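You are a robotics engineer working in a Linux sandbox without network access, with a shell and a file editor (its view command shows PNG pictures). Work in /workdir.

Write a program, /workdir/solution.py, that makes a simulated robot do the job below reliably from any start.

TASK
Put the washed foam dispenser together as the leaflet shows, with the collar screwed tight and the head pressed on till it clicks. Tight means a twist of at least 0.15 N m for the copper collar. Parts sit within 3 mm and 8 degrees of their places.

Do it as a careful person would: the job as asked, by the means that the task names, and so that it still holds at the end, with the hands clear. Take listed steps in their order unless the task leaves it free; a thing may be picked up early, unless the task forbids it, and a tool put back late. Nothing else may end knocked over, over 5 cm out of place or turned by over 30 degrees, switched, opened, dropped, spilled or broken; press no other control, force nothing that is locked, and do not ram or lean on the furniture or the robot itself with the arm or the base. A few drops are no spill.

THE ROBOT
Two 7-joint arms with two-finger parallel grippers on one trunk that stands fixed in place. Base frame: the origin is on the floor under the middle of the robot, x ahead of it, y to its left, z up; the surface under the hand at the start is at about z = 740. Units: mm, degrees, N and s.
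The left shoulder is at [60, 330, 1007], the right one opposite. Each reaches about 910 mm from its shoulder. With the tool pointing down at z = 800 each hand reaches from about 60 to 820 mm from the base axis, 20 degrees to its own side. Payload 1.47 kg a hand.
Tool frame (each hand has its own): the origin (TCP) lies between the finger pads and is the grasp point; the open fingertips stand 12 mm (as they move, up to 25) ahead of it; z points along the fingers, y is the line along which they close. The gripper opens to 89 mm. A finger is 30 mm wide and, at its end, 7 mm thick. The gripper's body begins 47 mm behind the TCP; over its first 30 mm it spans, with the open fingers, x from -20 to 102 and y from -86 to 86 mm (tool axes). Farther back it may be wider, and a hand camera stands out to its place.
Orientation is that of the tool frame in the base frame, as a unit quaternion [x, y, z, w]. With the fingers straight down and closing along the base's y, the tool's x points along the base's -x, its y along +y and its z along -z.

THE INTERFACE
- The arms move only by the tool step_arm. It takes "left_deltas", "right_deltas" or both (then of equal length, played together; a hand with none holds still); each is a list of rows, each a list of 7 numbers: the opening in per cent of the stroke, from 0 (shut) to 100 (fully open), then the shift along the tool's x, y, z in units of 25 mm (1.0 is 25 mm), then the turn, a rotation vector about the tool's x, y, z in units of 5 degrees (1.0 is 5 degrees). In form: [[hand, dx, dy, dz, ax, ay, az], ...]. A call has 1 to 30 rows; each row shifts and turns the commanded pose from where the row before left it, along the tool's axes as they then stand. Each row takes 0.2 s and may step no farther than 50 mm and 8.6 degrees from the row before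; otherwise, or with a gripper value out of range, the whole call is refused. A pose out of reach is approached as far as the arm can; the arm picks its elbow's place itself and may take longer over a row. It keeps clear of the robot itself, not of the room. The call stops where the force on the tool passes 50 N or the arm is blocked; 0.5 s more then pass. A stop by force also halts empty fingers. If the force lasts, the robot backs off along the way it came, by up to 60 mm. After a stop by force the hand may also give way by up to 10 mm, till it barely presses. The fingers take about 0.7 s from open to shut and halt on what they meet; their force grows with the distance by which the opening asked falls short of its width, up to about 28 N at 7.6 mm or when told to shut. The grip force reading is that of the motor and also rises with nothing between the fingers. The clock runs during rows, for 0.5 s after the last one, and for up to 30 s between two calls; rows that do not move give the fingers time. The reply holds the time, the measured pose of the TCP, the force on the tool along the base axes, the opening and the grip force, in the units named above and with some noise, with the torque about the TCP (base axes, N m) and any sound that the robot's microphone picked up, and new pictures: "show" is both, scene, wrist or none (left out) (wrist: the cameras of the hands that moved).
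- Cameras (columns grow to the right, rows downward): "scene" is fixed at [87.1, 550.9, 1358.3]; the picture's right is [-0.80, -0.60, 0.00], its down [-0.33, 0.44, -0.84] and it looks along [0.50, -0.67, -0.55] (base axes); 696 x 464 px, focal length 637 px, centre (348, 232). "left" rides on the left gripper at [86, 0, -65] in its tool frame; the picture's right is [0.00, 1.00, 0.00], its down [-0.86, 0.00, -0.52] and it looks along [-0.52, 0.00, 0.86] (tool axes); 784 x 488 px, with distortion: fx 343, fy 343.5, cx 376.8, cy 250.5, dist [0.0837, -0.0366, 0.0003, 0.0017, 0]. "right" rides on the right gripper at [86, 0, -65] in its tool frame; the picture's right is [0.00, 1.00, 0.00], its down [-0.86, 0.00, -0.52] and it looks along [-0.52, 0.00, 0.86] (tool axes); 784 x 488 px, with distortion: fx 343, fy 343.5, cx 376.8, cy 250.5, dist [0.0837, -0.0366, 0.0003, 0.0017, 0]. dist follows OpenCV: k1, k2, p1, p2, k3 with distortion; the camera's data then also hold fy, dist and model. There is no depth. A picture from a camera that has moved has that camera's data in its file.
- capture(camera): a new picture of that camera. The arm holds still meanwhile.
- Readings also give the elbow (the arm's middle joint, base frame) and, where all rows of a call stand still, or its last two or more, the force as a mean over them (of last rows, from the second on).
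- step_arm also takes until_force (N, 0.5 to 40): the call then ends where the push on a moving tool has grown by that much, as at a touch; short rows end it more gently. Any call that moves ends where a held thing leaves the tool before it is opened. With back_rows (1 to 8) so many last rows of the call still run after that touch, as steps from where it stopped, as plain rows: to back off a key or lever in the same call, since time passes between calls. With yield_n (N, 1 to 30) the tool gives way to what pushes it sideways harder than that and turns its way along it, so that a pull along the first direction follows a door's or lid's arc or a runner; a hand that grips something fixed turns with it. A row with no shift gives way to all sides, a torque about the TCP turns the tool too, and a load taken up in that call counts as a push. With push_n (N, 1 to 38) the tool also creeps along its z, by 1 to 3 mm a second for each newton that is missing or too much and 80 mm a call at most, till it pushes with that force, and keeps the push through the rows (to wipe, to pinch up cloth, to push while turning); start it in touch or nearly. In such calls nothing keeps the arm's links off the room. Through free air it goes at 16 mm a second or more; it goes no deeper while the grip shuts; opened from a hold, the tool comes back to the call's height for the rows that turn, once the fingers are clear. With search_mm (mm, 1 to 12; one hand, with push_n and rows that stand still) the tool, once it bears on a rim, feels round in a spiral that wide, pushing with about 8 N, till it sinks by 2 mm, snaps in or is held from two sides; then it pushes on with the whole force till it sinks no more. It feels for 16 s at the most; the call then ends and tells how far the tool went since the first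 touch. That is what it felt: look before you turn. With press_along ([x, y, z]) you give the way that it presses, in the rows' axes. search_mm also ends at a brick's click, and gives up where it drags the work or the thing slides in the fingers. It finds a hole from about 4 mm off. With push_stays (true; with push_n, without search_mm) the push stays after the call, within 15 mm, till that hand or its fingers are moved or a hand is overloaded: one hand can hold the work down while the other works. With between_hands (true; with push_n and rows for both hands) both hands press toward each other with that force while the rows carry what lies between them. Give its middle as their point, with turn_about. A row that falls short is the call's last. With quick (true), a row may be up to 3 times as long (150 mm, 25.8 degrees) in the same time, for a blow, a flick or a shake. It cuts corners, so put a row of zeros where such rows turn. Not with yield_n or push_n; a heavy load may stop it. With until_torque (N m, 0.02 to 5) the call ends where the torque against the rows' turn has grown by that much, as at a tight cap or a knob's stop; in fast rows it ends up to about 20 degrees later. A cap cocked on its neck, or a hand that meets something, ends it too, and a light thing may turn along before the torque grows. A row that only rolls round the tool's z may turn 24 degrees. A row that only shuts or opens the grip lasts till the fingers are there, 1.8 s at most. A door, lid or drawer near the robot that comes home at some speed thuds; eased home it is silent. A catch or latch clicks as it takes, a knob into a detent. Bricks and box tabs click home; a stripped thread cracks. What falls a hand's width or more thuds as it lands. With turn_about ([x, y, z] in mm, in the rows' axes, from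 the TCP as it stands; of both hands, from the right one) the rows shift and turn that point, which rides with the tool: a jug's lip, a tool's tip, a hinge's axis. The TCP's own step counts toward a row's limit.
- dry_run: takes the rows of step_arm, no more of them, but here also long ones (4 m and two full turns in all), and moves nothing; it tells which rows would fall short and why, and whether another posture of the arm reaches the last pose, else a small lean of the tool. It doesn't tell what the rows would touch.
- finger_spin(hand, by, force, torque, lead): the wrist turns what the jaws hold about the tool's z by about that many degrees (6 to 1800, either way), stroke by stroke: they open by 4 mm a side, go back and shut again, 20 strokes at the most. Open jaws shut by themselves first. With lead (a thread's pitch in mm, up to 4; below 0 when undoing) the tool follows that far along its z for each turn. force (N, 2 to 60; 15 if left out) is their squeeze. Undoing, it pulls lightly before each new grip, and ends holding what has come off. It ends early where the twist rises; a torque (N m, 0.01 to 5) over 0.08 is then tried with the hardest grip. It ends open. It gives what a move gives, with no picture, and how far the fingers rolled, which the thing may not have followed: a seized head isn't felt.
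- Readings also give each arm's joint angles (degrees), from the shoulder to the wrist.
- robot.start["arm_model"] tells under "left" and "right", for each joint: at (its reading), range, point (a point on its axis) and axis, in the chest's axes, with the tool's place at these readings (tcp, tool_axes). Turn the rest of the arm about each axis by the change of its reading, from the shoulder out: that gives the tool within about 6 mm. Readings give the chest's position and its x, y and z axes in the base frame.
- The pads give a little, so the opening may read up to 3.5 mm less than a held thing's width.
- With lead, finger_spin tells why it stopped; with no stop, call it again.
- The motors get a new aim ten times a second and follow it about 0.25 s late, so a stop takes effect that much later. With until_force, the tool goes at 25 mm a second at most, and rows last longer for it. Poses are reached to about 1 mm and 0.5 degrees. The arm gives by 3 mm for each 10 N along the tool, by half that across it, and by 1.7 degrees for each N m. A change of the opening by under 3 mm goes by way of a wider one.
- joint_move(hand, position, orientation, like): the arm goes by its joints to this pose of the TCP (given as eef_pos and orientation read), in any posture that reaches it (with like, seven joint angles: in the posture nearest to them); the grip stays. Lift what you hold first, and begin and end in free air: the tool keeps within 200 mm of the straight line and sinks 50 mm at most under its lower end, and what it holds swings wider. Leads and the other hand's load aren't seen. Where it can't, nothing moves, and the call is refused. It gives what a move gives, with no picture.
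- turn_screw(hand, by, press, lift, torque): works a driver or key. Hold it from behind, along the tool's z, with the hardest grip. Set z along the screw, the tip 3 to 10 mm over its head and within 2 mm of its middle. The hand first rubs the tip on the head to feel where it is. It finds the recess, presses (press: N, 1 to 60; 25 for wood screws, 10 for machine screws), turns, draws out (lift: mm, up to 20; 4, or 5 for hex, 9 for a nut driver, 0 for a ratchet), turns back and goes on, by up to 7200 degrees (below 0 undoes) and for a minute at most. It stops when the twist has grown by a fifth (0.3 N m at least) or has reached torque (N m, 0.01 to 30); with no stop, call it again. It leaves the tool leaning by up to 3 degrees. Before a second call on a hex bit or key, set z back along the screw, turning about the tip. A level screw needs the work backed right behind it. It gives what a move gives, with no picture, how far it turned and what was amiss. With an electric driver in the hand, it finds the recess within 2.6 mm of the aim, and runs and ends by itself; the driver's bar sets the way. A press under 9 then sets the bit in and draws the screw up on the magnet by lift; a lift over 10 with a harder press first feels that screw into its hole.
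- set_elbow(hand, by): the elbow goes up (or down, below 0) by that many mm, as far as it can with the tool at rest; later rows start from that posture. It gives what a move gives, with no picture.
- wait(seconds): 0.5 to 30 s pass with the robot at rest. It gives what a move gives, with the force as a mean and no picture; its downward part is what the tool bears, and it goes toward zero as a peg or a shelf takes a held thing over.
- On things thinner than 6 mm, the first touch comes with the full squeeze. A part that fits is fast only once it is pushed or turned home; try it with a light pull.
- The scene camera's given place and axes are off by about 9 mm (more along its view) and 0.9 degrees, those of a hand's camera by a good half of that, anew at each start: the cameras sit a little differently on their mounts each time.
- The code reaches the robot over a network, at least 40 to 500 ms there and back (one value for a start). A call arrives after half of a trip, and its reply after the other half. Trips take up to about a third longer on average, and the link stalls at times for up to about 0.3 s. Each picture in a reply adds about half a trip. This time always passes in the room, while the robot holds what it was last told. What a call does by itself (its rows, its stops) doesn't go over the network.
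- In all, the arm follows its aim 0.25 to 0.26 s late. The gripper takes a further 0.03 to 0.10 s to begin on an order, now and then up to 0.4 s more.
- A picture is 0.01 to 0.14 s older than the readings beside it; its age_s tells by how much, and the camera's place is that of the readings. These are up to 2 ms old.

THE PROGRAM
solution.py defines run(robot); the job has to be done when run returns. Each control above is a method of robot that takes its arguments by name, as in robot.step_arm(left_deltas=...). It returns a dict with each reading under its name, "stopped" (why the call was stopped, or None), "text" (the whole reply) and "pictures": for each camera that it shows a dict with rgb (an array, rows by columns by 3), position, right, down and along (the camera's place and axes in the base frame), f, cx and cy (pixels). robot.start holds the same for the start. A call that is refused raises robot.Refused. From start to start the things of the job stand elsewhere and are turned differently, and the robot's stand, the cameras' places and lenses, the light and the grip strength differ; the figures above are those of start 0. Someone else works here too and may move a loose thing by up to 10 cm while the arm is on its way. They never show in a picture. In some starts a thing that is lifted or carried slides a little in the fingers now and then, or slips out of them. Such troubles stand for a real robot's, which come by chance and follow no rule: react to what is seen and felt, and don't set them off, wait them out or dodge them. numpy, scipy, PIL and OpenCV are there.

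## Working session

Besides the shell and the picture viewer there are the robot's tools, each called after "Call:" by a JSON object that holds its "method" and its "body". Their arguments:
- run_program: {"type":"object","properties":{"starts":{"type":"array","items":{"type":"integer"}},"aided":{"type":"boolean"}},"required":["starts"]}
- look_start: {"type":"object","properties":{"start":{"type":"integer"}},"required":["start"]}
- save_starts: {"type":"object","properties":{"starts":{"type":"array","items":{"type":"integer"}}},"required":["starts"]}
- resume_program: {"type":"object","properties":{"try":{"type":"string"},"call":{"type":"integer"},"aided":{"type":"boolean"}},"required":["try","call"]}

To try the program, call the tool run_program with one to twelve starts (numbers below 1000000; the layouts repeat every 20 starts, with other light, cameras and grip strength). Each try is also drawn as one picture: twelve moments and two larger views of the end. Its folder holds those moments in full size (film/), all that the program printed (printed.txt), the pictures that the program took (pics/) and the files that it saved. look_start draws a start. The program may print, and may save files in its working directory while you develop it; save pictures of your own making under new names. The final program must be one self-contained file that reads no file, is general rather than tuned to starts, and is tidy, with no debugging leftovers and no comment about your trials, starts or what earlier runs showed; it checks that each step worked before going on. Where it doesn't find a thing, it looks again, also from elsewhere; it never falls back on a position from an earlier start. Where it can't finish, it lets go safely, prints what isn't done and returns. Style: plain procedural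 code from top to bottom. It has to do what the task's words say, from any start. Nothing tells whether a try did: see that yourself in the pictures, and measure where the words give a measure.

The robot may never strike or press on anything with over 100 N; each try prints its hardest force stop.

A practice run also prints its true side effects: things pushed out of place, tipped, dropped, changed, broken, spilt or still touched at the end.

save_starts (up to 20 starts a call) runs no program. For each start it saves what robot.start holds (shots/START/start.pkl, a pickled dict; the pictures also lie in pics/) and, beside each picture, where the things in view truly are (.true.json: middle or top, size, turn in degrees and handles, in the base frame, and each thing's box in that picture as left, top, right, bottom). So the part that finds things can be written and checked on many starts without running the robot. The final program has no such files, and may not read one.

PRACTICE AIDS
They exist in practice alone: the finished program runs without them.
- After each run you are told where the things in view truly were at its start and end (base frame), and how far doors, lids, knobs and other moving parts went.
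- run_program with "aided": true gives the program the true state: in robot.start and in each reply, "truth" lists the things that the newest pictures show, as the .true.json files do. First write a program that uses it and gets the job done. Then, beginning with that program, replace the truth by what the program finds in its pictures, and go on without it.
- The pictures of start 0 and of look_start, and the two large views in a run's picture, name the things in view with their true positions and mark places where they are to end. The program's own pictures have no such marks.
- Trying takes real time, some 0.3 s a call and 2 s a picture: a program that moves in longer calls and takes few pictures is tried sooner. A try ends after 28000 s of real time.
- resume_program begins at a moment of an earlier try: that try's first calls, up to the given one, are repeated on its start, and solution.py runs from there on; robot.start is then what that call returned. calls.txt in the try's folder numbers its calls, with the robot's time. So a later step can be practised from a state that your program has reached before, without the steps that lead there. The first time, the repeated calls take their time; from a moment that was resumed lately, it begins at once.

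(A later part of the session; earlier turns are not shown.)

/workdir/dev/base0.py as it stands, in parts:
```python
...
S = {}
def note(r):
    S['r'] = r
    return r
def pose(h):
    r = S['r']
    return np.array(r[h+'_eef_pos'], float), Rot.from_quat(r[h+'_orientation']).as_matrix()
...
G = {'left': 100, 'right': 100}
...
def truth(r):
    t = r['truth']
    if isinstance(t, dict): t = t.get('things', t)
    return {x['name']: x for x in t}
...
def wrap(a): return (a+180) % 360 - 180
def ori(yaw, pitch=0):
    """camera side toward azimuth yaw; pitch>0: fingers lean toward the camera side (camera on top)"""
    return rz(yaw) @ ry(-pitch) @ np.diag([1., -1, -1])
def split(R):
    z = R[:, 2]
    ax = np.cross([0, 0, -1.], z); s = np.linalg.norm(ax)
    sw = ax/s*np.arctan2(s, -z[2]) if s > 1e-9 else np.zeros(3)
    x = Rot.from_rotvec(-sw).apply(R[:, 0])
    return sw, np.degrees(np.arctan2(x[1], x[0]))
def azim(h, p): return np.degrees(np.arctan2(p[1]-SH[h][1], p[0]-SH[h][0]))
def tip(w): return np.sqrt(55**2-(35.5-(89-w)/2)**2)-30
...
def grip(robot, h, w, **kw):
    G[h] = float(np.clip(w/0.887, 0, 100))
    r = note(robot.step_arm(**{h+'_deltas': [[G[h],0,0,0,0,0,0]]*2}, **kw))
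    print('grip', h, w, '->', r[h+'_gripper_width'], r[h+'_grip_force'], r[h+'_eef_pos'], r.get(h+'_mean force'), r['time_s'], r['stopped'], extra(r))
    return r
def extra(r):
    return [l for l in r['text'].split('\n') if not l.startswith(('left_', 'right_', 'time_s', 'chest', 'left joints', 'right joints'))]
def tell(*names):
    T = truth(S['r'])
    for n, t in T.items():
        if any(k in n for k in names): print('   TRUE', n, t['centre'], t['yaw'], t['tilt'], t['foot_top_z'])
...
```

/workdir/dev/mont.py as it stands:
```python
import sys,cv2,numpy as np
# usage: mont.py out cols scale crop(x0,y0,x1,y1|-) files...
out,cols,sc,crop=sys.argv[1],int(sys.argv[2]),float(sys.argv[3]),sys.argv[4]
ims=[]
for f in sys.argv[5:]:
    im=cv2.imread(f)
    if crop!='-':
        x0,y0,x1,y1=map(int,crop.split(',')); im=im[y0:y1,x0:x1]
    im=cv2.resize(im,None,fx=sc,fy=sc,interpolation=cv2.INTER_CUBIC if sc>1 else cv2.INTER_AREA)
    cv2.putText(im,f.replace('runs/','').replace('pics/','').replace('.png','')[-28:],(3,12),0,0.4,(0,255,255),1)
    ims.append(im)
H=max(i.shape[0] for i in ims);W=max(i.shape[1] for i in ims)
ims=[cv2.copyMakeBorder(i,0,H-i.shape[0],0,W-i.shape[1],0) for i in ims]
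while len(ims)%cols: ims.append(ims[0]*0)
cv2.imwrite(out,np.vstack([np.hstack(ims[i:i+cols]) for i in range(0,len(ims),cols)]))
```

View /workdir/v/a.png

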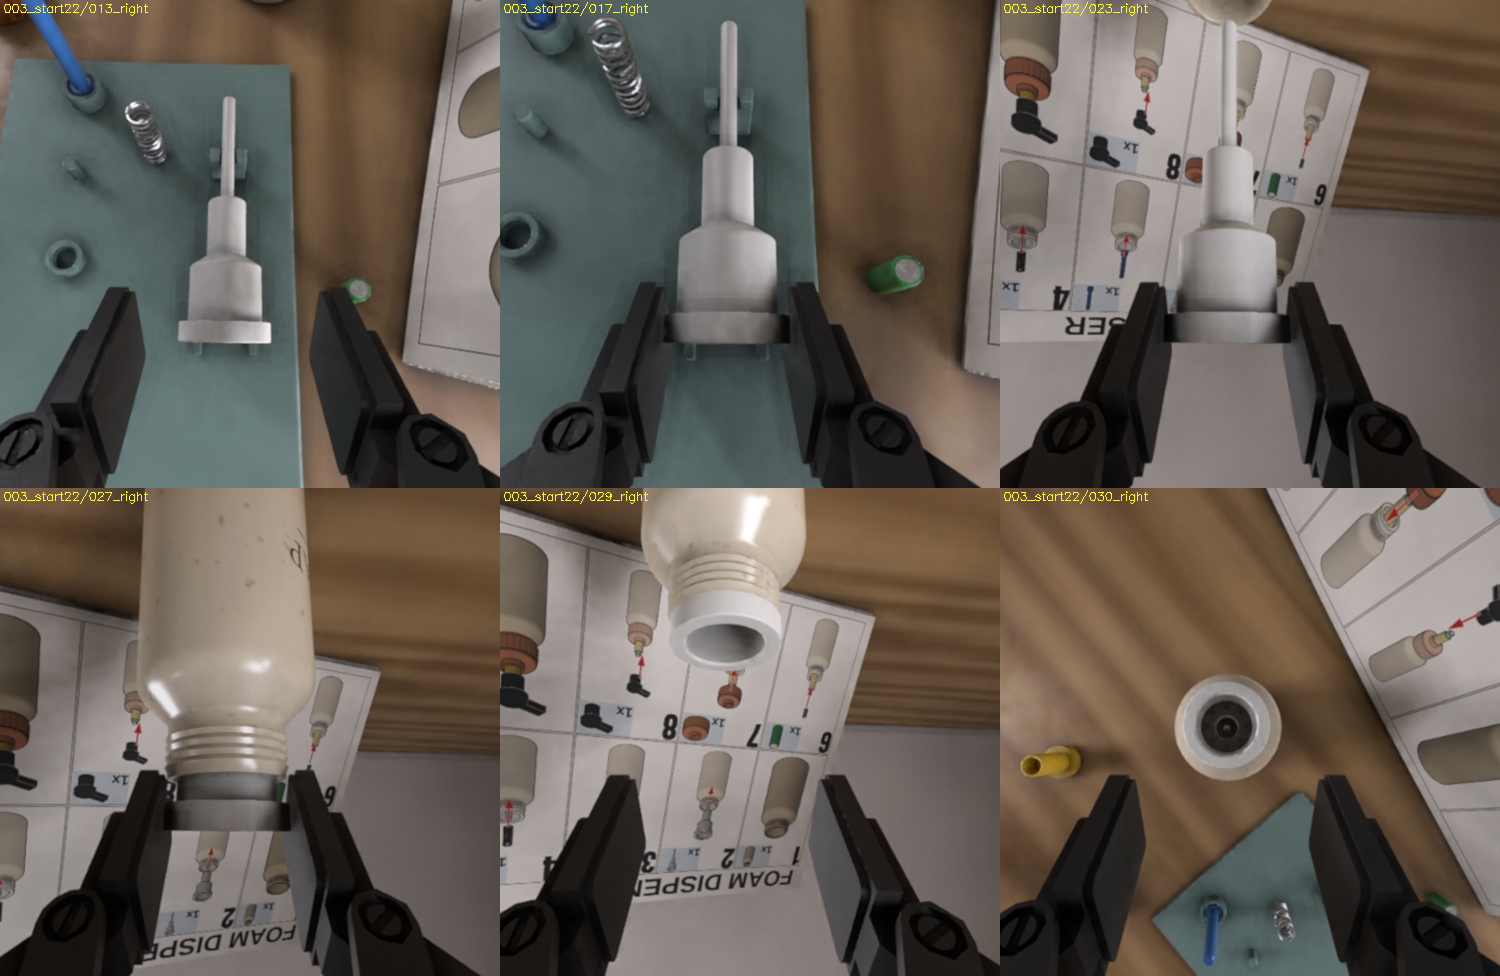

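Call:
{"method": "run_program", "body": {"starts": [22], "aided": true}}

```text
start 22: the program ran to its end; ended at 65 s after 51 calls; force stops 0; side effects: none; picture: runs/004_start22/film.png
truly, at the start (base frame, mm): stoneware dispenser middle [466.0, 134.0, 802.0], turned -154.0 degrees; pump barrel middle [442.0, -41.0, 764.0], turned 90.0 degrees; valve rod middle [363.0, 34.0, 778.0], turned -91.0 degrees; pump spring middle [402.0, -1.0, 763.0], turned -172.0 degrees; pump piston middle [348.0, 203.0, 763.0], turned 23.0 degrees; foam screen middle [501.0, -77.0, 751.0], turned -106.0 degrees; copper collar middle [301.0, 108.0, 756.0], turned -101.0 degrees; foamer head middle [272.0, -15.0, 757.0], turned -69.0 degrees; foam dispenser leaflet middle [668.0, 72.0, 873.0], turned -104.0 degrees; small silicone mat middle [397.0, -72.0, 753.0], turned -91.0 degrees
truly, at the end (base frame, mm): stoneware dispenser middle [466.0, 134.0, 802.0], turned -154.0 degrees; pump barrel middle [442.0, -41.0, 764.0], turned 90.0 degrees; valve rod middle [363.0, 34.0, 778.0], turned -91.0 degrees; pump spring middle [402.0, -1.0, 763.0], turned -172.0 degrees; pump piston middle [348.0, 203.0, 763.0], turned 23.0 degrees; foam screen middle [501.0, -77.0, 751.0], turned -106.0 degrees; copper collar middle [301.0, 108.0, 756.0], turned -101.0 degrees; foamer head middle [272.0, -15.0, 757.0], turned -69.0 degrees; small silicone mat middle [397.0, -72.0, 753.0], turned -91.0 degrees; foam dispenser leaflet middle [668.0, 72.0, 873.0], turned -104.0 degrees
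-0. ] [-0.   0.  -0.1]
[0, 0, 0] 1 {} [ 0.2 -0.2 -0. ] [-0.   0.  -0.1]
[0, 0, 0] 1 {} [ 0.1 -0.3 -0. ] [-0.   0.  -0.1]
[0, 0, 0] 1 {} [ 0.2 -0.2 -0. ] [-0.   0.  -0.1]
[0.05, 0, 0] 1 {} [ 0.2 -0.2 -0. ] [-0.   0.  -0.1]
[0.05, 0, 0] 1 {} [ 0.1 -0.1 -0. ] [-0.   0.  -0.1]
[0.05, 0, 0] 1 {} [ 0.  -0.1 -0. ] [-0.   0.  -0.1]
[-0.05, 0, 0] 1 {} [ 0.1 -0.1 -0. ] [-0.   0.  -0.1]
[-0.05, 0, 0] 1 {} [ 0.3 -0.2  0.8] [-0.   0.  -0.1]
[-0.05, 0, 0] 1 {} [ 0.3 -0.2  0.9] [-0.   0.  -0.1]
[0.2, 0, 0] 1 {} [ 0.1 -0.2  0.9] [-0.   0.  -0.1]
[0.2, 0, 0] 1 {} [-0.  -0.2  0.9] [-0.   0.  -0.1]
[0.2, 0, 0] 1 {} [-0.3 -0.2  0.9] [-0.   0.  -0.1]
[-0.2, 0, 0] 1 {} [-0.  -0.2  0.9] [-0.   0.  -0.1]
[-0.2, 0, 0] 1 {} [ 0.1 -0.2  0.9] [-0.   0.  -0.1]
[-0.2, 0, 0] 1 {} [ 0.4 -0.2  0.9] [-0.   0.  -0.1]
[0.5, 0, 0] 1 {} [-0.1 -0.2  0.9] [-0.   0.  -0.1]
[0.5, 0, 0] 1 {} [-0.6 -0.2  0.9] [-0.   0.  -0.1]
[0.5, 0, 0] 1 {} [-0.4 -0.5  1.2] [-0.   0.  -0.1]
[-0.5, 0, 0] 1 {} [ 0.1 -0.4  1.1] [-0.   0.  -0.1]
[-0.5, 0, 0] 1 {} [-0.4 -0.2  1. ] [-0.   0.  -0.1]
[-0.5, 0, 0] 1 {} [-1.  -0.   0.6] [-0.   0.  -0.1]
[1, 0, 0] 1 {} [-0.6 -0.3  0.9] [-0.   0.  -0.1]
[1, 0, 0] 1 {} [-1.3 -0.4  0.8] [-0.   0.  -0.1]
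[1, 0, 0] 1 {} [-1.  -0.8  1.1] [-0.   0.  -0.1]
[-1, 0, 0] 1 {} [-1.  -0.6  0.6] [-0.   0.  -0.1]
[-1, 0, 0] 1 {} [-0.1 -0.5  0.8] [-0.   0.  -0.1]
[-1, 0, 0] 1 {} [-0.4  0.   0.9] [-0.   0.  -0.1]
[3, 0, 0] 1 {} [-0.7 -1.   1. ] [-0.   0.  -0.1]
[3, 0, 0] 1 {} [-0.8 -0.1  0.8] [-0.   0.  -0.1]
[3, 0, 0] 1 {} [-0.4 -0.3  0.6] [-0.   0.  -0.1]
[-3, 0, 0] 1 {} [-0.3 -0.9  0.7] [-0.   0.  -0.1]
[-3, 0, 0] 1 {} [-0.3 -0.1  0.6] [-0.   0.  -0.1]
[-3, 0, 0] 1 {} [-0.5 -0.6  0.3] [-0.   0.  -0.1]
[0, 0, 10] 5 {} [-0.5 -0.2  0.6] [-0.   0.  -0.1]
[0, 0, -10] 5 {} [-0.3 -0.3  0. ] [-0.   0.  -0.1]
[0, 0, 10] 5 {} [-0.6 -0.6  0.8] [-0.   0.  -0.1]
[0, 0, -10] 5 {} [-0.6 -0.2  0.6] [-0.   0.  -0.1]
[0, 0, 10] 5 {} [-0.5 -0.2  0.5] [-0.   0.  -0.1]
[0, 0, -10] 5 {} [-0.3 -0.2  0.8] [-0.   0.  -0.1]
[0, 0, 10] 5 {} [-0.6 -0.9  0.8] [-0.   0.  -0.1]
[0, 0, -10] 5 {} [-0.5 -0.6  0.5] [-0.   0.  -0.1]
[0, 0, 10] 5 {'until_force': 3} [-0.8 -0.8  0.9] [-0.   0.  -0.1]
[0, 0, -10] 5 {'until_force': 3} [-0.1 -0.5 -0.4] [-0.   0.  -0.1]
[0, 0, 10] 5 {'until_force': 3} [-1.3 -0.2  0.7] [-0.   0.  -0.1]
[0, 0, -10] 5 {'until_force': 3} [-0.4 -0.6  0.6] [-0.   0.  -0.1]
[0, 0, 10] 5 {'until_force': 3} [-0.7 -0.3  1. ] [-0.   0.  -0.1]
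[0, 0, -10] 5 {'until_force': 3} [-0.3 -0.4  1. ] [-0.   0.  -0.1]
```

```bash
cd /workdir; cat >> dev/base0.py <<'E'
C = {}
meas = pose
def go(robot, h, p, R, g=None, still=0, step=40, quiet=False, **kw):
    p0, R0 = C.get(h) or meas(h); p = np.array(p, float)
    if g is not None: G[h] = g
    s0, t0 = split(R0); s1, t1 = split(R)
    j7 = S['r'][h+'_joint angles'][6]*(1 if h == 'left' else -1)
    t0 = azim(h, p0) + j7 + wrap(t0-azim(h, p0)-j7); t1 = azim(h, p)+wrap(t1-azim(h, p))
    n = int(max(1, np.ceil(np.linalg.norm(p-p0)/step), np.ceil(np.hypot(t1-t0, np.degrees(np.linalg.norm(s1-s0)))/7)))
    rows = []; pa, Ra = p0, R0
    for i in range(1, n+1):
        f = i/n
        pb, Rb = p0+(p-p0)*f, Rot.from_rotvec(s0+(s1-s0)*f).as_matrix() @ ori(t0+(t1-t0)*f)
        rows.append([float(v) for v in [G[h], *(Ra.T@(pb-pa)/25), *(np.degrees(Rot.from_matrix(Ra.T@Rb).as_rotvec())/5)]])
        pa, Ra = pb, Rb
    rows += [[G[h],0,0,0,0,0,0]]*still
    while rows:
        k = dict(kw)
        if len(rows) > 30: k.pop('show', None)
        r = note(robot.step_arm(**{h+'_deltas': rows[:30]}, **k)); rows = rows[30:]
        if r['stopped']: break
    p1, R1 = pose(h)
    C[h] = None if r['stopped'] or 'push_n' in kw else (p, R)
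    if not quiet: print('go  ', h[0], np.round(p,1), 'err', np.round(p1-p, 1), np.round(np.degrees(Rot.from_matrix(R1@R.T).as_rotvec()), 1), 'F', r[h+'_ft_force'], 'w', r[h+'_gripper_width'], 't', r['time_s'], r['stopped'], extra(r))
    return r
E
cat dev/base0.py > solution.py; cat >> solution.py <<'E'
def run(robot):
    note(robot.start)
    go(robot, 'right', [400, -100, 1030], ori(40))
    T = truth(S['r'])
    b = np.array(T['stoneware dispenser']['centre']); b[2] = 0
    for name, h, dia, L, depth, zs, ze in (('valve rod','right',7,66,12,885,800), ('pump spring','right',12,36,12,890,840), ('pump piston','left',16,47,15,890,835), ('foam screen','left',11,22,9,915,870)):
        if name == 'pump piston': go(robot, 'right', [300, -400, 1030], ori(0))
        c = np.array(T[name]['centre']); c[2] = T[name]['foot_top_z'][1]
        R = ori(azim(h, c)+(100 if h == 'right' else -60))
        p = c + Z*(tip(dia)-depth)
        go(robot, h, [p[0], p[1], 1000], R, g=(dia+16)/.887, quiet=True)
        go(robot, h, p+Z*25, R, quiet=True)
        go(robot, h, p, R, until_force=3, step=10)
        grip(robot, h, 0); tell(name)
        go(robot, h, p+Z*20, R, step=10, quiet=True)
        go(robot, h, [p[0], p[1], 1020], R, quiet=True)
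        R = ori(azim(h, b)+(100 if h == 'right' else -100))
        off = L + tip(dia)-depth
        go(robot, h, b+Z*1020, R, quiet=True)
        go(robot, h, b+Z*(zs+off), R, still=1, show='wrist'); tell(name)
        go(robot, h, b+Z*(ze+off), R, step=2, until_force=2, show='wrist'); tell(name)
        grip(robot, h, dia+12)
        go(robot, h, b+Z*960, R, still=1, show='wrist'); tell(name, 'rod', 'spring', 'piston')
        go(robot, h, b+Z*1020, R, quiet=True)
E
```

```text
(no output)
```

Call:
{"method": "resume_program", "body": {"try": "003_start22", "call": 24, "aided": true}}

```text
start 22: the program ran to its end; ended at 164 s after 52 calls; force stops 0; side effects: none; picture: runs/005_start22/film.png
truly, at the start (base frame, mm): stoneware dispenser middle [466.0, 134.0, 802.0], turned -154.0 degrees; pump barrel middle [442.0, -41.0, 764.0], turned 90.0 degrees; valve rod middle [363.0, 34.0, 778.0], turned -91.0 degrees; pump spring middle [402.0, -1.0, 763.0], turned -172.0 degrees; pump piston middle [348.0, 203.0, 763.0], turned 23.0 degrees; foam screen middle [501.0, -77.0, 751.0], turned -106.0 degrees; copper collar middle [301.0, 108.0, 756.0], turned -101.0 degrees; foamer head middle [272.0, -15.0, 757.0], turned -69.0 degrees; foam dispenser leaflet middle [668.0, 72.0, 873.0], turned -104.0 degrees; small silicone mat middle [397.0, -72.0, 753.0], turned -91.0 degrees
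truly, at the end (base frame, mm): stoneware dispenser middle [466.0, 134.0, 802.0], turned -154.0 degrees; pump barrel middle [466.0, 134.0, 814.0], turned 3.0 degrees; pump piston middle [467.0, 134.0, 881.0], turned -19.0 degrees; foam screen middle [466.0, 134.0, 902.0], turned -135.0 degrees; copper collar middle [301.0, 108.0, 756.0], turned -101.0 degrees; foamer head middle [272.0, -15.0, 757.0], turned -69.0 degrees; foam dispenser leaflet middle [668.0, 72.0, 873.0], turned -104.0 degrees; small silicone mat middle [397.0, -72.0, 753.0], turned -91.0 degrees
0.15, -0.03] 126.3 None []
   TRUE pump piston [348.0, 203.0, 764.0] 23.0 0 [740.0, 787.0]
go   l [466. 134. 947.] err [-0.7  1.2 -0.3] [-0.1 -0.1  0. ] F [-0.8, 0.9, -0.2] w 16.0 t 132.8 None []
   TRUE pump piston [466.0, 136.0, 914.0] -19.0 0 [891.0, 938.0]
go   l [466. 134. 892.] err [-0.1  0.  35.4] [-0.1  0.1  0. ] F [-0.7, 0.1, -0.1] w 16.0 t 135.9 stopped in row 11 (left hand): the force on the tool changed by as much as was asked; the commanded pose now lies on the row's line, as far along as the tool got ["stopped in row 11 (left hand): the force on the tool changed by as much as was asked; the commanded pose now lies on the row's line, as far along as the tool got"]
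   TRUE pump piston [466.0, 135.0, 895.0] -19.0 0 [871.0, 918.0]
grip left 28 -> 27.9 0.1 [466.1, 134.0, 927.9] [-0.07, 0.08, -0.07] 137.4 None []
go   l [466. 134. 960.] err [-0.6  0.2 -0.4] [-0.1 -0.1  0. ] F [0.0, -0.8, -0.4] w 27.9 t 138.6 None []
   TRUE valve rod [466.0, 134.0, 845.0] -90.0 0 [812.0, 878.0]
   TRUE pump spring [467.0, 134.0, 840.0] -169.0 0 [822.0, 858.0]
   TRUE pump piston [467.0, 134.0, 881.0] -18.0 0 [858.0, 905.0]
go   l [501.  -77.  777.9] err [-0.2  0.6  0.2] [-0.1  0.1 -0.1] F [0.4, -0.3, -0.4] w 26.8 t 147.8 None []
grip left 0 -> 10.3 28.2 [500.8, -76.5, 778.1] [-0.09, -0.05, -0.25] 149.2 None []
   TRUE foam screen [501.0, -77.0, 751.0] -106.0 0 [740.0, 762.0]
go   l [466.  134.  952.9] err [-0.6  0.9  0. ] [-0.1  0.2  0.2] F [0.3, 0.4, -0.1] w 10.3 t 156.0 None []
   TRUE foam screen [465.0, 135.0, 926.0] -129.0 0 [915.0, 937.0]
go   l [466.  134.  907.9] err [ 0.4 -0.2 22.1] [-0.1  0.2  0.2] F [0.3, 0.2, 0.8] w 10.3 t 159.6 stopped in row 14 (left hand): the force on the tool changed by as much as was asked; the commanded pose now lies on the row's line, as far along as the tool got ["stopped in row 14 (left hand): the force on the tool changed by as much as was asked; the commanded pose now lies on the row's line, as far along as the tool got"]
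   TRUE foam screen [466.0, 133.0, 903.0] -129.0 0 [892.0, 914.0]
grip left 23 -> 23.2 0.0 [465.6, 134.5, 929.9] [0.28, -0.08, 0.18] 161.2 None []
go   l [466. 134. 960.] err [-0.7 -0.6  0.5] [ 0.3 -0.1 -0.3] F [0.7, -0.4, -0.2] w 23.2 t 162.3 None []
   TRUE valve rod [466.0, 134.0, 845.0] -90.0 0 [812.0, 878.0]
   TRUE pump spring [467.0, 134.0, 840.0] -169.0 0 [822.0, 858.0]
   TRUE pump piston [467.0, 134.0, 881.0] -19.0 0 [858.0, 905.0]
   TRUE foam screen [466.0, 134.0, 902.0] -135.0 4 [890.0, 913.0]
```

```bash
cd /workdir; d=$(ls -d runs/* | tail -1); head -22 $d/printed.txt | cut -c1-220; python3 dev/mont.py v/a.png 6 1.2 270,140,490,488 $(ls $d/pics/*.png | tail -12); tail -1 $d/calls.txt
```

```text
go   r [ 400. -100. 1030.] err [-0.2  0.7  2. ] [ 0.3 -0.4  0.2] F [0.1, -0.2, 0.5] w 88.9 t 57.5 None []
go   r [363.   34.  823.7] err [ 0.1  0.5 -0. ] [-0.1  0.   0.2] F [0.3, 0.2, -0.8] w 23.5 t 65.0 None []
grip right 0 -> 8.0 27.9 [363.0, 34.4, 823.8] [0.17, -0.15, -0.02] 66.5 None []
   TRUE valve rod [363.0, 34.0, 778.0] -91.0 1 [745.0, 811.0]
go   r [466.  134.  963.7] err [-0.4  0.8 -1. ] [0.  0.  0.2] F [-0.4, -0.4, 0.0] w 8.0 t 72.4 None []
   TRUE valve rod [466.0, 134.0, 917.0] -92.0 1 [884.0, 950.0]
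go   r [466.  134.  878.7] err [-0.3  0.8 19.3] [0.  0.  0.2] F [0.1, -0.1, 0.4] w 8.0 t 81.0 stopped in row 5 (right hand): the force on the tool changed by as much as was asked; the commanded pose now lies on the row's
   TRUE valve rod [466.0, 135.0, 852.0] -89.0 0 [819.0, 885.0]
grip right 19 -> 18.7 0.1 [465.2, 133.9, 898.1] [0.13, 0.11, 0.62] 82.5 None []
go   r [466. 134. 960.] err [-1.1  1.2  0.5] [0.  0.  0.3] F [0.1, 0.0, 0.6] w 18.7 t 84.1 None []
   TRUE valve rod [466.0, 135.0, 845.0] -88.0 0 [812.0, 878.0]
   TRUE pump spring [402.0, -1.0, 763.0] -172.0 0 [745.0, 781.0]
   TRUE pump piston [348.0, 203.0, 763.0] 23.0 0 [740.0, 787.0]
go   r [402.   -1.  793.9] err [ 0.1  0.3 -1. ] [-0.  -0.1  0.1] F [-0.2, 0.5, -0.8] w 28.0 t 90.5 None []
grip right 0 -> 12.5 28.2 [402.3, -0.7, 793.1] [0.1, -0.03, 0.04] 91.9 None []
   TRUE pump spring [402.0, -1.0, 763.0] -172.0 1 [745.0, 781.0]
go   r [466.  134.  938.9] err [ 0.  0. -1.] [-0.  -0.1 -0. ] F [-0.2, 0.7, -0.2] w 12.5 t 98.2 None []
   TRUE pump spring [466.0, 134.0, 908.0] -168.0 1 [890.0, 926.0]
go   r [466.  134.  888.9] err [0.6 0.5 9.2] [-0.  -0.1 -0. ] F [0.2, -0.3, 0.2] w 12.5 t 103.5 stopped in row 22 (right hand): the force on the tool changed by as much as was asked; the commanded pose now lies on the ro
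   TRUE pump spring [467.0, 134.0, 868.0] -168.0 1 [850.0, 886.0]
grip right 24 -> 24.4 0.1 [466.6, 134.6, 898.1] [0.18, 0.1, 0.12] 105.0 None []
go   r [466. 134. 960.] err [-0.4 -0.4 -0.1] [-0.  -0.1 -0. ] F [0.1, -0.3, -0.6] w 24.4 t 106.4 None []
76 163.6 s step_arm
```

View /workdir/v/a.png

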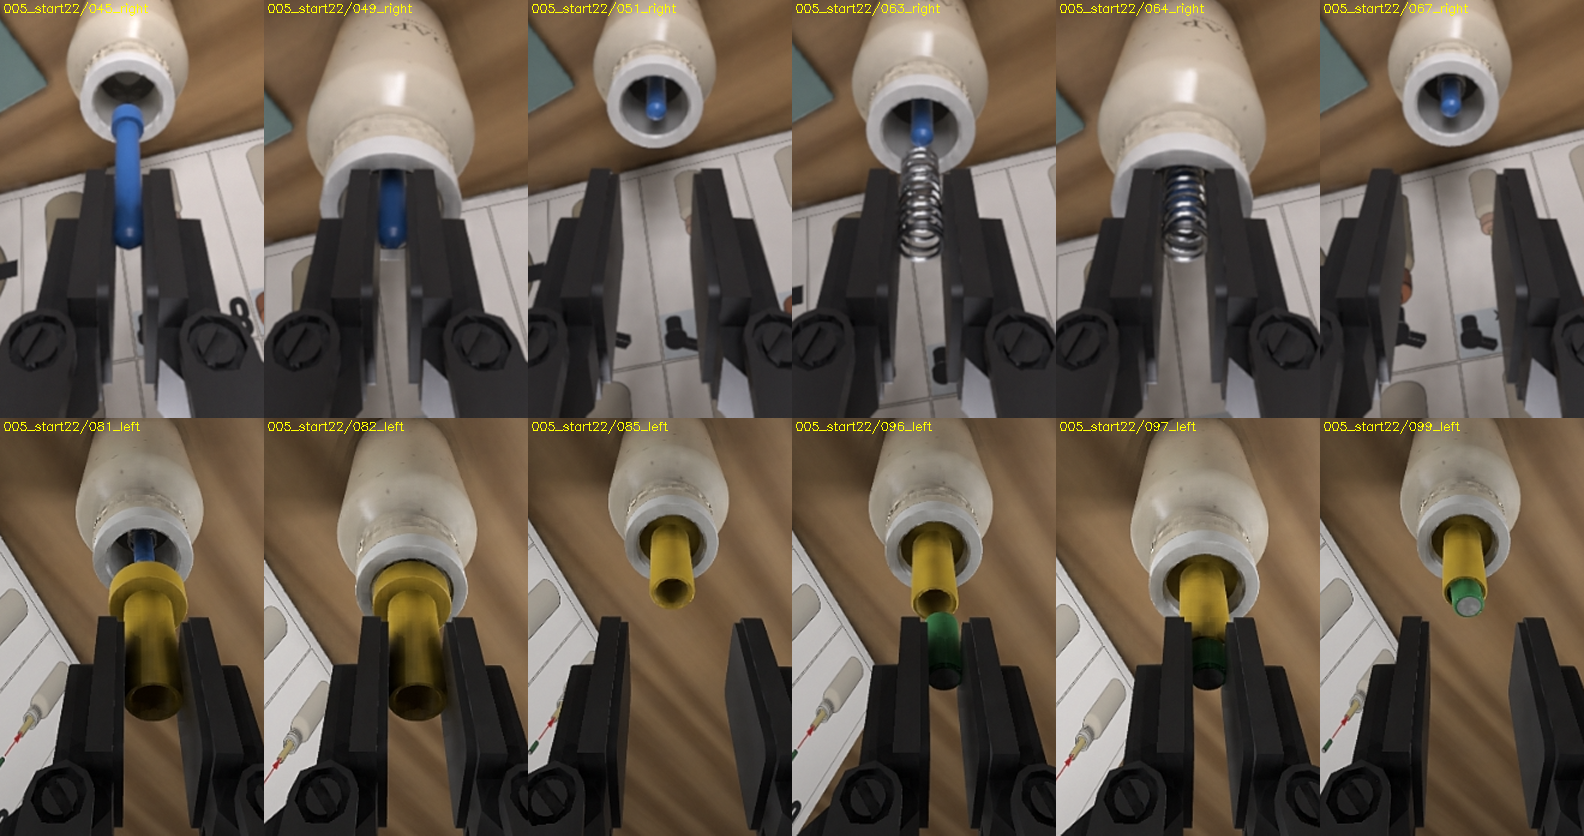

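```bash
cd /workdir; sed -i "s/'t', r\['time_s'\], r\['stopped'\], extra(r))/'t', r['time_s'], [e[:90] for e in extra(r)])/" dev/base0.py; cat dev/base0.py > solution.py; cat >> solution.py <<'E'
def run(robot):
    note(robot.start)
    h = 'left'
    go(robot, h, [400, 200, 1030], ori(0), g=80)
    T = truth(S['r'])
    b = np.array(T['stoneware dispenser']['centre']); b[2] = 0
    c = np.array(T['copper collar']['centre']); c[2] = 740
    R = ori(azim(h, c)-60)
    p = c + Z*(tip(47)+8)
    go(robot, h, [p[0], p[1], 1000], R, g=70/.887, quiet=True)
    go(robot, h, p+Z*35, R, quiet=True)
    go(robot, h, p, R, until_force=3, step=10)
    grip(robot, h, 0); tell('collar')
    go(robot, h, [p[0], p[1], 1020], R, quiet=True)
    R = ori(azim(h, b)+100)
    off = tip(47)+8
    go(robot, h, b+Z*1020, R, quiet=True)
    go(robot, h, b+Z*(920+off), R, still=1, show='wrist'); tell('collar')
    go(robot, h, b+Z*(845+off), R, step=3, until_force=3, show='wrist'); tell('collar', 'piston')
    a = azim('right', b)
    Rh = ori(a, 75)
    ph = b+Z*785-Rh[:, 2]*8
    go(robot, 'right', ph-Rh[:, 2]*80+Z*40, Rh, g=100)
    go(robot, 'right', ph, Rh, until_force=4)
    grip(robot, 'right', 0, show='both'); tell('stone')
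    for i in range(2):
        r = note(robot.finger_spin(hand=h, by=720, force=20, torque=0.25, lead=3))
        print(extra(r), r['time_s'], pose(h)[0], split(pose(h)[1]), r['left_torque'], r['right_torque'], r['left_gripper_width'], [k for k in r if not k.startswith(('left_', 'right_'))]); tell('collar', 'piston', 'stone')
        if r['stopped']: break
    robot.capture(camera='left'); robot.capture(camera='right')
E
```

```text
(no output)
```

Call:
{"method": "resume_program", "body": {"try": "005_start22", "call": 76, "aided": true}}

```text
start 22: the program ran to its end; ended at 287 s after 16 calls; force stops 0; side effects: fo bottle is still touched; fo collar is still touched; picture: runs/006_start22/film.png
truly, at the start (base frame, mm): stoneware dispenser middle [466.0, 134.0, 802.0], turned -154.0 degrees; pump barrel middle [442.0, -41.0, 764.0], turned 90.0 degrees; valve rod middle [363.0, 34.0, 778.0], turned -91.0 degrees; pump spring middle [402.0, -1.0, 763.0], turned -172.0 degrees; pump piston middle [348.0, 203.0, 763.0], turned 23.0 degrees; foam screen middle [501.0, -77.0, 751.0], turned -106.0 degrees; copper collar middle [301.0, 108.0, 756.0], turned -101.0 degrees; foamer head middle [272.0, -15.0, 757.0], turned -69.0 degrees; foam dispenser leaflet middle [668.0, 72.0, 873.0], turned -104.0 degrees; small silicone mat middle [397.0, -72.0, 753.0], turned -91.0 degrees
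truly, at the end (base frame, mm): stoneware dispenser middle [467.0, 133.0, 803.0], turned -154.0 degrees; pump piston middle [467.0, 133.0, 882.0], turned -8.0 degrees; foam screen middle [467.0, 133.0, 902.0], turned -139.0 degrees; copper collar middle [467.0, 133.0, 869.0], turned 54.0 degrees; foamer head middle [272.0, 2.0, 757.0], turned -68.0 degrees; foam dispenser leaflet middle [668.0, 72.0, 873.0], turned -104.0 degrees; small silicone mat middle [397.0, -72.0, 753.0], turned -91.0 degrees
 [ 0.8 -0.4 28.2] [-0.1  0.3 -0.2] F [-0.9, -0.2, 0.3] w 47.1 t 192.2 ['stopped in row 18 (left hand): the force on the tool changed by as much as was asked; the ']
   TRUE pump piston [466.0, 134.0, 881.0] -6.0 0 [858.0, 905.0]
   TRUE copper collar [467.0, 133.0, 889.0] 75.0 1 [872.0, 905.0]
go   r [410.   70.  847.8] err [ 1.  -0.4  0.4] [-0.  -0.1 -0. ] F [-0.2, -0.1, 0.1] w 88.9 t 197.5 []
go   r [460.9 128.2 787.1] err [-0.8 -2.4  3. ] [-0.2  0.1  0.1] F [0.0, 0.6, 0.1] w 88.9 t 202.4 ['the right wrist leant on something, up to 52 N', 'hardest press of base, trunk or arm so far: 52 N', 'stops so far: 1', 'stopped in row 3 (right hand): the arm was blocked (hand on something outside); the comman']
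grip right 0 -> 58.6 28.0 [460.1, 125.7, 790.5] [0.13, 0.29, 0.26] 204.0 None ['the right wrist leant on something, up to 25 N', 'hardest press of base, trunk or arm so far: 52 N', 'stops so far: 1']
   TRUE stoneware dispenser [467.0, 133.0, 802.0] -154.0 0 [740.0, 865.0]
['the right wrist leant on something, up to 51 N', 'hardest press of base, trunk or arm so far: 52 N', 'stops so far: 1', 'fingers rolled: 720.0', 'strokes: 5'] 246.2 [466.9 133.4 901. ] (array([0.00157057, 0.02120564, 0.        ]), np.float64(-106.09974453849627)) [0.02, 0.03, -0.02] [0.0, 0.05, -0.01] 70.5 ['stopped', 'text', 'time_s', 'the right wrist leant on something, up to 51 N', 'chest position', 'chest axes', 'hardest press of base, trunk or arm so far', 'stops so far', 'fingers rolled', 'strokes', 'truth', 'pictures']
   TRUE stoneware dispenser [467.0, 133.0, 803.0] -154.0 0 [740.0, 865.0]
   TRUE pump piston [467.0, 133.0, 881.0] -8.0 0 [858.0, 905.0]
   TRUE copper collar [467.0, 133.0, 872.0] 74.0 0 [856.0, 889.0]
['the right wrist leant on something, up to 48 N', 'hardest press of base, trunk or arm so far: 52 N', 'stops so far: 1', 'fingers rolled: 355.0', 'strokes: 3', 'stopped: the grip shut on nothing'] 286.3 [467.9 132.1 903.8] (array([0.00913804, 0.01790208, 0.        ]), np.float64(-65.50487889630877)) [-0.09, 0.11, -0.03] [0.13, -0.08, 0.02] 21.3 ['stopped', 'text', 'time_s', 'the right wrist leant on something, up to 48 N', 'chest position', 'chest axes', 'hardest press of base, trunk or arm so far', 'stops so far', 'fingers rolled', 'strokes', 'truth', 'pictures']
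   TRUE stoneware dispenser [467.0, 133.0, 803.0] -154.0 0 [740.0, 865.0]
   TRUE pump piston [467.0, 133.0, 882.0] -8.0 0 [858.0, 905.0]
   TRUE copper collar [467.0, 133.0, 869.0] 54.0 0 [853.0, 886.0]
```

```bash
cd /workdir; d=$(ls -d runs/* | tail -1); head -12 $d/printed.txt | cut -c1-250; python3 dev/mont.py v/a.png 3 1 130,0,630,488 $(ls $d/pics/*.png | tail -7 | sed 2d); tail -3 $d/calls.txt
```

```text
go   l [ 400.  200. 1030.] err [0.7 0.  0.3] [-0.1  0.3 -0.1] F [-0.3, -0.2, -0.1] w 71.3 t 168.9 []
go   l [301.  108.  771.1] err [-0.6 -0.4  1.2] [ 0.   0.3 -0.1] F [-0.3, -0.4, -0.1] w 70.4 t 176.7 []
grip left 0 -> 47.1 28.2 [300.3, 107.7, 772.5] [-0.24, -0.04, -0.02] 178.2 None []
   TRUE copper collar [300.0, 108.0, 757.0] -102.0 0 [740.0, 773.0]
go   l [466.  134.  951.1] err [-0.6 -0.3  0.6] [-0.1  0.3 -0.2] F [0.9, -0.1, 0.6] w 47.1 t 187.7 []
   TRUE copper collar [465.0, 133.0, 936.0] 75.0 1 [919.0, 953.0]
go   l [466.  134.  876.1] err [ 0.8 -0.4 28.2] [-0.1  0.3 -0.2] F [-0.9, -0.2, 0.3] w 47.1 t 192.2 ['stopped in row 18 (left hand): the force on the tool changed by as much as was asked; the ']
   TRUE pump piston [466.0, 134.0, 881.0] -6.0 0 [858.0, 905.0]
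   TRUE copper collar [467.0, 133.0, 889.0] 75.0 1 [872.0, 905.0]
go   r [410.   70.  847.8] err [ 1.  -0.4  0.4] [-0.  -0.1 -0. ] F [-0.2, -0.1, 0.1] w 88.9 t 197.5 []
go   r [460.9 128.2 787.1] err [-0.8 -2.4  3. ] [-0.2  0.1  0.1] F [0.0, 0.6, 0.1] w 88.9 t 202.4 ['the right wrist leant on something, up to 52 N', 'hardest press of base, trunk or arm so far: 52 N', 'stops so far: 1', 'stopped in row 3 (right hand)
grip right 0 -> 58.6 28.0 [460.1, 125.7, 790.5] [0.13, 0.29, 0.26] 204.0 None ['the right wrist leant on something, up to 25 N', 'hardest press of base, trunk or arm so far: 52 N', 'stops so far: 1']
90 286.3 s finger_spin
91 286.6 s capture
92 286.9 s capture
```

View /workdir/v/a.png

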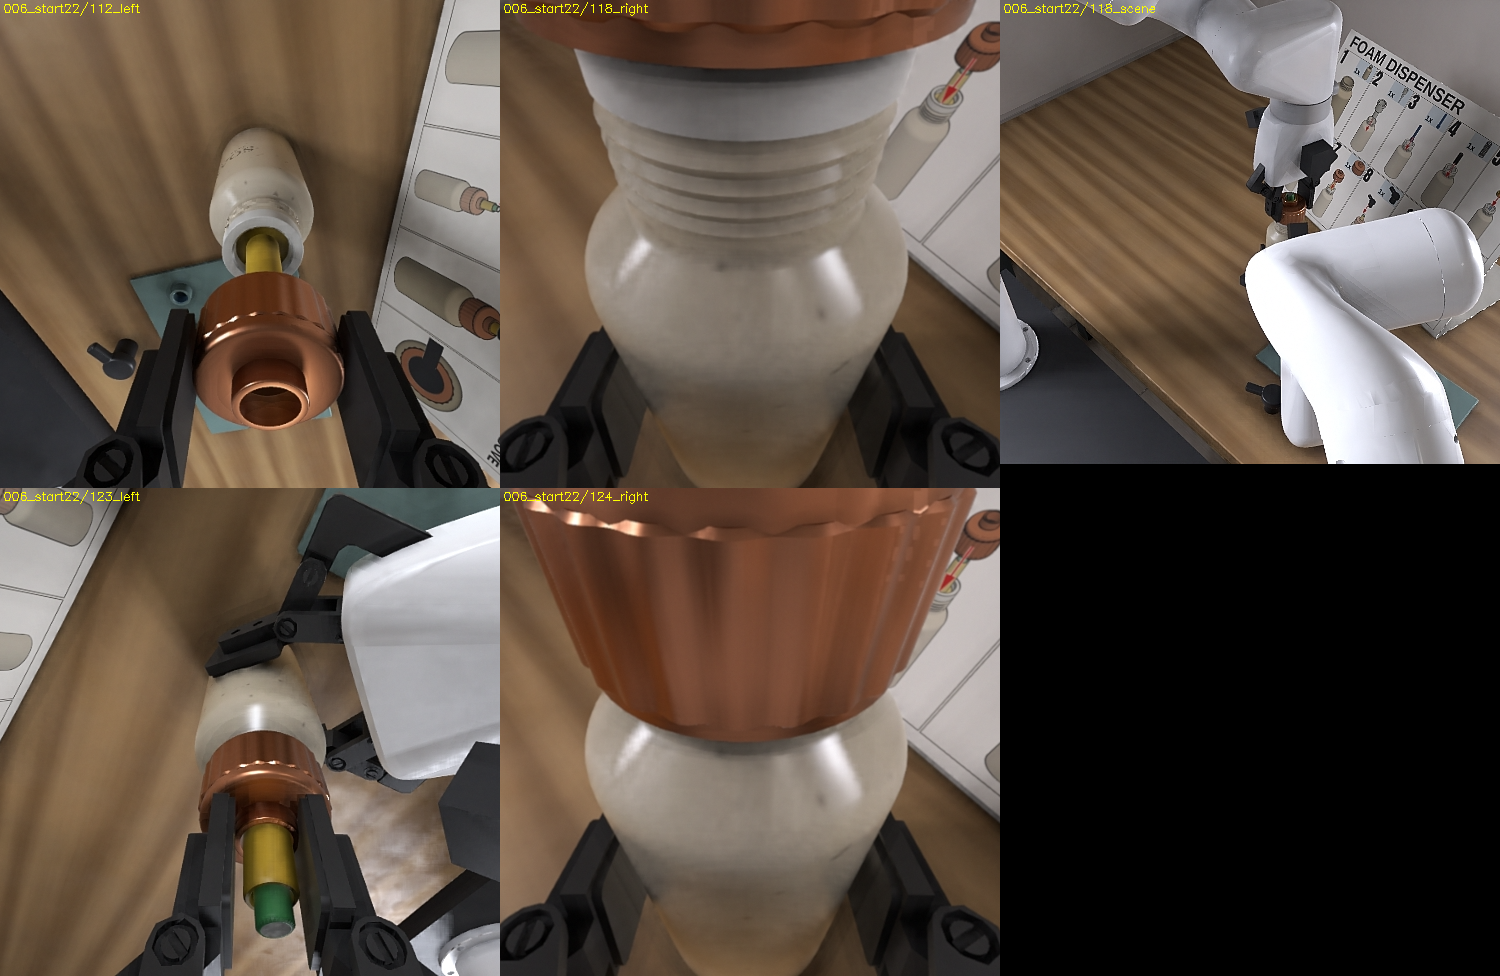

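```bash
cd /workdir; cat dev/base0.py > solution.py; cat >> solution.py <<'E'
def run(robot):
    note(robot.start)
    h = 'left'
    go(robot, h, [400, 200, 1030], ori(-100), g=80, quiet=True)
    T = truth(S['r'])
    b = np.array(T['stoneware dispenser']['centre']); b[2] = 0
    c = np.array(T['copper collar']['centre']); c[2] = 740
    R = ori(azim(h, c)-60)
    p = c + Z*(tip(47)+4)
    go(robot, h, [p[0], p[1], 1000], R, g=70/.887, quiet=True)
    go(robot, h, p+Z*35, R, quiet=True)
    go(robot, h, p, R, until_force=3, step=10)
    grip(robot, h, 0); tell('collar')
    go(robot, h, [p[0], p[1], 1020], R, quiet=True)
    off = tip(47)+4
    go(robot, h, b+Z*1020, R, quiet=True)
    go(robot, h, b+Z*(920+off), R, quiet=True)
    go(robot, h, b+Z*(877+off), R, step=3, until_force=3)
    for d in [(0,0),(.7,0),(-.7,0),(0,.7),(0,-.7),(1.4,0),(-1.4,0),(0,1.4),(0,-1.4)]+[(0,0),(.7,0),(-.7,0),(0,.7),(0,-.7)]*2:
        q = b+[*d, 0]
        go(robot, h, q+Z*(876+off), R, quiet=True)
        r = go(robot, h, q+Z*(868+off), R, step=1.5, until_force=2.5, quiet=True)
        print(d, np.round(pose(h)[0]-b-Z*off, 1), bool(r['stopped']), r['left_ft_force'], r['left_torque'], truth(r)['stoneware dispenser']['centre'])
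        S['n'] = S.get('n', 0)+1
        if S['n'] > 9 and not r['stopped']: break
    go(robot, h, q+Z*(845+off), R, step=2, until_force=3); tell('collar')
    grip(robot, h, 58)
    p = pose(h)[0]
    for i in range(6):
        go(robot, h, pose(h)[0], ori(azim(h, b)+140), quiet=True)
        grip(robot, h, 0)
        for k in range(2):
            r = note(robot.step_arm(left_deltas=[[0,0,0,0,0,0,2]]*14, push_n=10, until_torque=0.1)); C[h] = None
            print([e[:150] for e in extra(r)], r['time_s'], pose(h)[0], r['left_ft_force'], r['left_torque']); tell('collar', 'stone')
            if r['stopped']: return
        grip(robot, h, 58)
E
```

```text
(no output)
```

Call:
{"method": "resume_program", "body": {"try": "005_start22", "call": 76, "aided": true}}

```text
start 22: the program ran to its end; ended at 286 s after 53 calls; force stops 0; side effects: fo bottle is still touched; fo screen is still touched; fo collar is still touched; picture: runs/007_start22/film.png
truly, at the start (base frame, mm): stoneware dispenser middle [466.0, 134.0, 802.0], turned -154.0 degrees; pump barrel middle [442.0, -41.0, 764.0], turned 90.0 degrees; valve rod middle [363.0, 34.0, 778.0], turned -91.0 degrees; pump spring middle [402.0, -1.0, 763.0], turned -172.0 degrees; pump piston middle [348.0, 203.0, 763.0], turned 23.0 degrees; foam screen middle [501.0, -77.0, 751.0], turned -106.0 degrees; copper collar middle [301.0, 108.0, 756.0], turned -101.0 degrees; foamer head middle [272.0, -15.0, 757.0], turned -69.0 degrees; foam dispenser leaflet middle [668.0, 72.0, 873.0], turned -104.0 degrees; small silicone mat middle [397.0, -72.0, 753.0], turned -91.0 degrees
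truly, at the end (base frame, mm): stoneware dispenser middle [468.0, 131.0, 803.0], turned 135.0 degrees; pump barrel middle [469.0, 130.0, 814.0], turned -67.0 degrees; pump piston middle [468.0, 131.0, 881.0], turned -7.0 degrees; foam screen middle [467.0, 132.0, 901.0], turned 67.0 degrees; copper collar middle [468.0, 131.0, 870.0], turned 116.0 degrees; foamer head middle [272.0, -15.0, 757.0], turned -69.0 degrees; foam dispenser leaflet middle [668.0, 72.0, 873.0], turned -104.0 degrees; small silicone mat middle [397.0, -72.0, 753.0], turned -91.0 degrees
-0.01, 0.01] [466.0, 134.0, 802.0]
go   l [466.  134.  872.1] err [ 0.2  0.3 15.1] [-0.3  0.4  0.1] F [0.7, 0.2, -0.4] w 47.2 t 212.4 ['stopped in row 6 (left hand): the force on the tool changed by as much as was asked; the c']
   TRUE copper collar [466.0, 134.0, 876.0] -102.0 0 [860.0, 893.0]
grip left 58 -> 58.1 0.0 [466.2, 134.2, 887.1] [0.21, -0.1, 0.12] 213.8 None []
grip left 0 -> 48.0 28.4 [465.8, 134.1, 887.2] [0.44, 0.41, -0.03] 223.1 None []
[] 226.7 [466.7 133.1 886.1] [-2.9, 1.6, 10.4] [-0.01, 0.14, 0.02]
   TRUE stoneware dispenser [467.0, 133.0, 803.0] -156.0 0 [740.0, 865.0]
   TRUE copper collar [467.0, 133.0, 875.0] 118.0 0 [858.0, 892.0]
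[] 230.3 [467.7 133.1 884.6] [-0.2, 0.9, 9.5] [-0.03, 0.07, 0.02]
   TRUE stoneware dispenser [468.0, 133.0, 802.0] -160.0 0 [740.0, 865.0]
   TRUE copper collar [468.0, 133.0, 874.0] -22.0 0 [857.0, 890.0]
grip left 58 -> 58.1 0.2 [467.7, 133.2, 884.7] [-0.29, 0.17, 0.33] 232.1 None []
grip left 0 -> 46.9 28.0 [465.8, 133.3, 878.7] [0.38, 0.14, 0.14] 243.2 None []
[] 246.8 [467.6 131.  877.1] [-1.3, -2.7, 10.3] [0.03, 0.02, 0.0]
   TRUE stoneware dispenser [466.0, 131.0, 803.0] -167.0 0 [740.0, 865.0]
   TRUE copper collar [466.0, 132.0, 873.0] -162.0 0 [856.0, 890.0]
[] 250.3 [466.6 133.6 876.2] [-1.6, 1.4, 8.7] [-0.02, 0.02, 0.05]
   TRUE stoneware dispenser [468.0, 135.0, 803.0] -178.0 1 [740.0, 866.0]
   TRUE copper collar [468.0, 134.0, 872.0] 58.0 1 [855.0, 889.0]
grip left 58 -> 58.2 0.0 [466.5, 133.7, 876.3] [-0.03, -0.05, 0.24] 252.1 None []
grip left 0 -> 48.1 27.7 [466.1, 133.6, 871.2] [0.42, 0.14, 0.0] 263.6 None []
[] 267.2 [467.9 135.  869.4] [0.0, 5.2, 9.2] [0.28, -0.08, 0.03]
   TRUE stoneware dispenser [471.0, 134.0, 803.0] 168.0 0 [740.0, 865.0]
   TRUE copper collar [471.0, 134.0, 871.0] -81.0 0 [854.0, 888.0]
[] 270.8 [469.8 130.7 868.8] [3.1, -2.4, 10.0] [-0.16, -0.11, 0.02]
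   TRUE stoneware dispenser [468.0, 129.0, 803.0] 158.0 1 [740.0, 866.0]
   TRUE copper collar [466.0, 130.0, 870.0] 138.0 1 [853.0, 887.0]
grip left 58 -> 58.4 0.1 [469.7, 130.5, 868.8] [0.31, -0.2, 0.26] 272.6 None []
grip left 0 -> 47.3 27.6 [467.5, 132.4, 866.2] [0.39, -1.06, 6.98] 284.4 None []
['stopped in row 3 (left hand): the torque grew by the amount asked; the commanded pose is now the measured one'] 286.2 [467.9 133.7 866.5] [-1.1, -0.5, 0.2] [0.05, 0.0, -0.02]
   TRUE stoneware dispenser [468.0, 131.0, 803.0] 135.0 0 [740.0, 865.0]
   TRUE copper collar [468.0, 131.0, 870.0] 116.0 0 [853.0, 886.0]
```

```bash
cd /workdir; d=$(ls -d runs/* | tail -1); head -22 $d/printed.txt | cut -c1-200;  tail -1 $d/calls.txt
```

```text
go   l [301.  108.  767.1] err [-1.   0.4  0.5] [-0.   0.4 -0.3] F [-0.2, 0.5, -0.4] w 70.4 t 171.8 []
grip left 0 -> 47.2 27.9 [300.2, 108.1, 767.7] [0.01, 0.05, 0.21] 173.4 None []
   TRUE copper collar [300.0, 108.0, 757.0] -102.0 0 [740.0, 773.0]
go   l [466.  134.  904.1] err [ 0.1  0.1 -1.1] [-0.1  0.5 -0.3] F [-0.1, 0.6, -0.3] w 47.2 t 182.4 []
(0, 0) [  0.    0.  866.9] False [-0.2, -0.1, -0.1] [0.02, -0.01, -0.01] [466.0, 134.0, 802.0]
(0.7, 0) [ 1.200e+00 -1.000e-01  8.728e+02] True [0.4, -0.5, 0.1] [0.0, 0.03, -0.04] [466.0, 134.0, 802.0]
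(-0.7, 0) [-1.000e+00  3.000e-01  8.682e+02] False [-0.4, 0.4, 0.7] [0.01, 0.05, 0.0] [466.0, 134.0, 802.0]
(0, 0.7) [-1.000e-01  8.000e-01  8.689e+02] False [-0.1, -0.8, -0.9] [-0.03, 0.01, 0.0] [466.0, 134.0, 802.0]
(0, -0.7) [-3.000e-01 -1.000e+00  8.726e+02] True [1.0, -0.6, -0.5] [0.0, 0.0, 0.02] [466.0, 134.0, 802.0]
(1.4, 0) [ 1.400e+00 -4.000e-01  8.735e+02] True [0.5, -0.5, 0.3] [-0.01, 0.02, 0.02] [466.0, 134.0, 802.0]
(-1.4, 0) [-1.50e+00  2.00e-01  8.68e+02] False [0.0, 1.1, 0.2] [0.03, -0.02, 0.02] [466.0, 134.0, 802.0]
(0, 1.4) [1.000e-01 1.500e+00 8.727e+02] True [-0.4, -0.4, -0.1] [-0.02, -0.01, 0.0] [466.0, 134.0, 803.0]
(0, -1.4) [ 2.000e-01 -1.100e+00  8.724e+02] True [1.2, -0.4, 0.5] [0.04, 0.02, -0.01] [466.0, 134.0, 802.0]
(0, 0) [ 0.000e+00 -1.000e-01  8.687e+02] False [0.1, -1.2, -0.3] [-0.01, -0.01, 0.01] [466.0, 134.0, 802.0]
go   l [466.  134.  872.1] err [ 0.2  0.3 15.1] [-0.3  0.4  0.1] F [0.7, 0.2, -0.4] w 47.2 t 212.4 ['stopped in row 6 (left hand): the force on the tool changed by as much as was asked; the c']
   TRUE copper collar [466.0, 134.0, 876.0] -102.0 0 [860.0, 893.0]
grip left 58 -> 58.1 0.0 [466.2, 134.2, 887.1] [0.21, -0.1, 0.12] 213.8 None []
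grip left 0 -> 48.0 28.4 [465.8, 134.1, 887.2] [0.44, 0.41, -0.03] 223.1 None []
[] 226.7 [466.7 133.1 886.1] [-2.9, 1.6, 10.4] [-0.01, 0.14, 0.02]
   TRUE stoneware dispenser [467.0, 133.0, 803.0] -156.0 0 [740.0, 865.0]
   TRUE copper collar [467.0, 133.0, 875.0] 118.0 0 [858.0, 892.0]
[] 230.3 [467.7 133.1 884.6] [-0.2, 0.9, 9.5] [-0.03, 0.07, 0.02]
129 286.2 s step_arm
```

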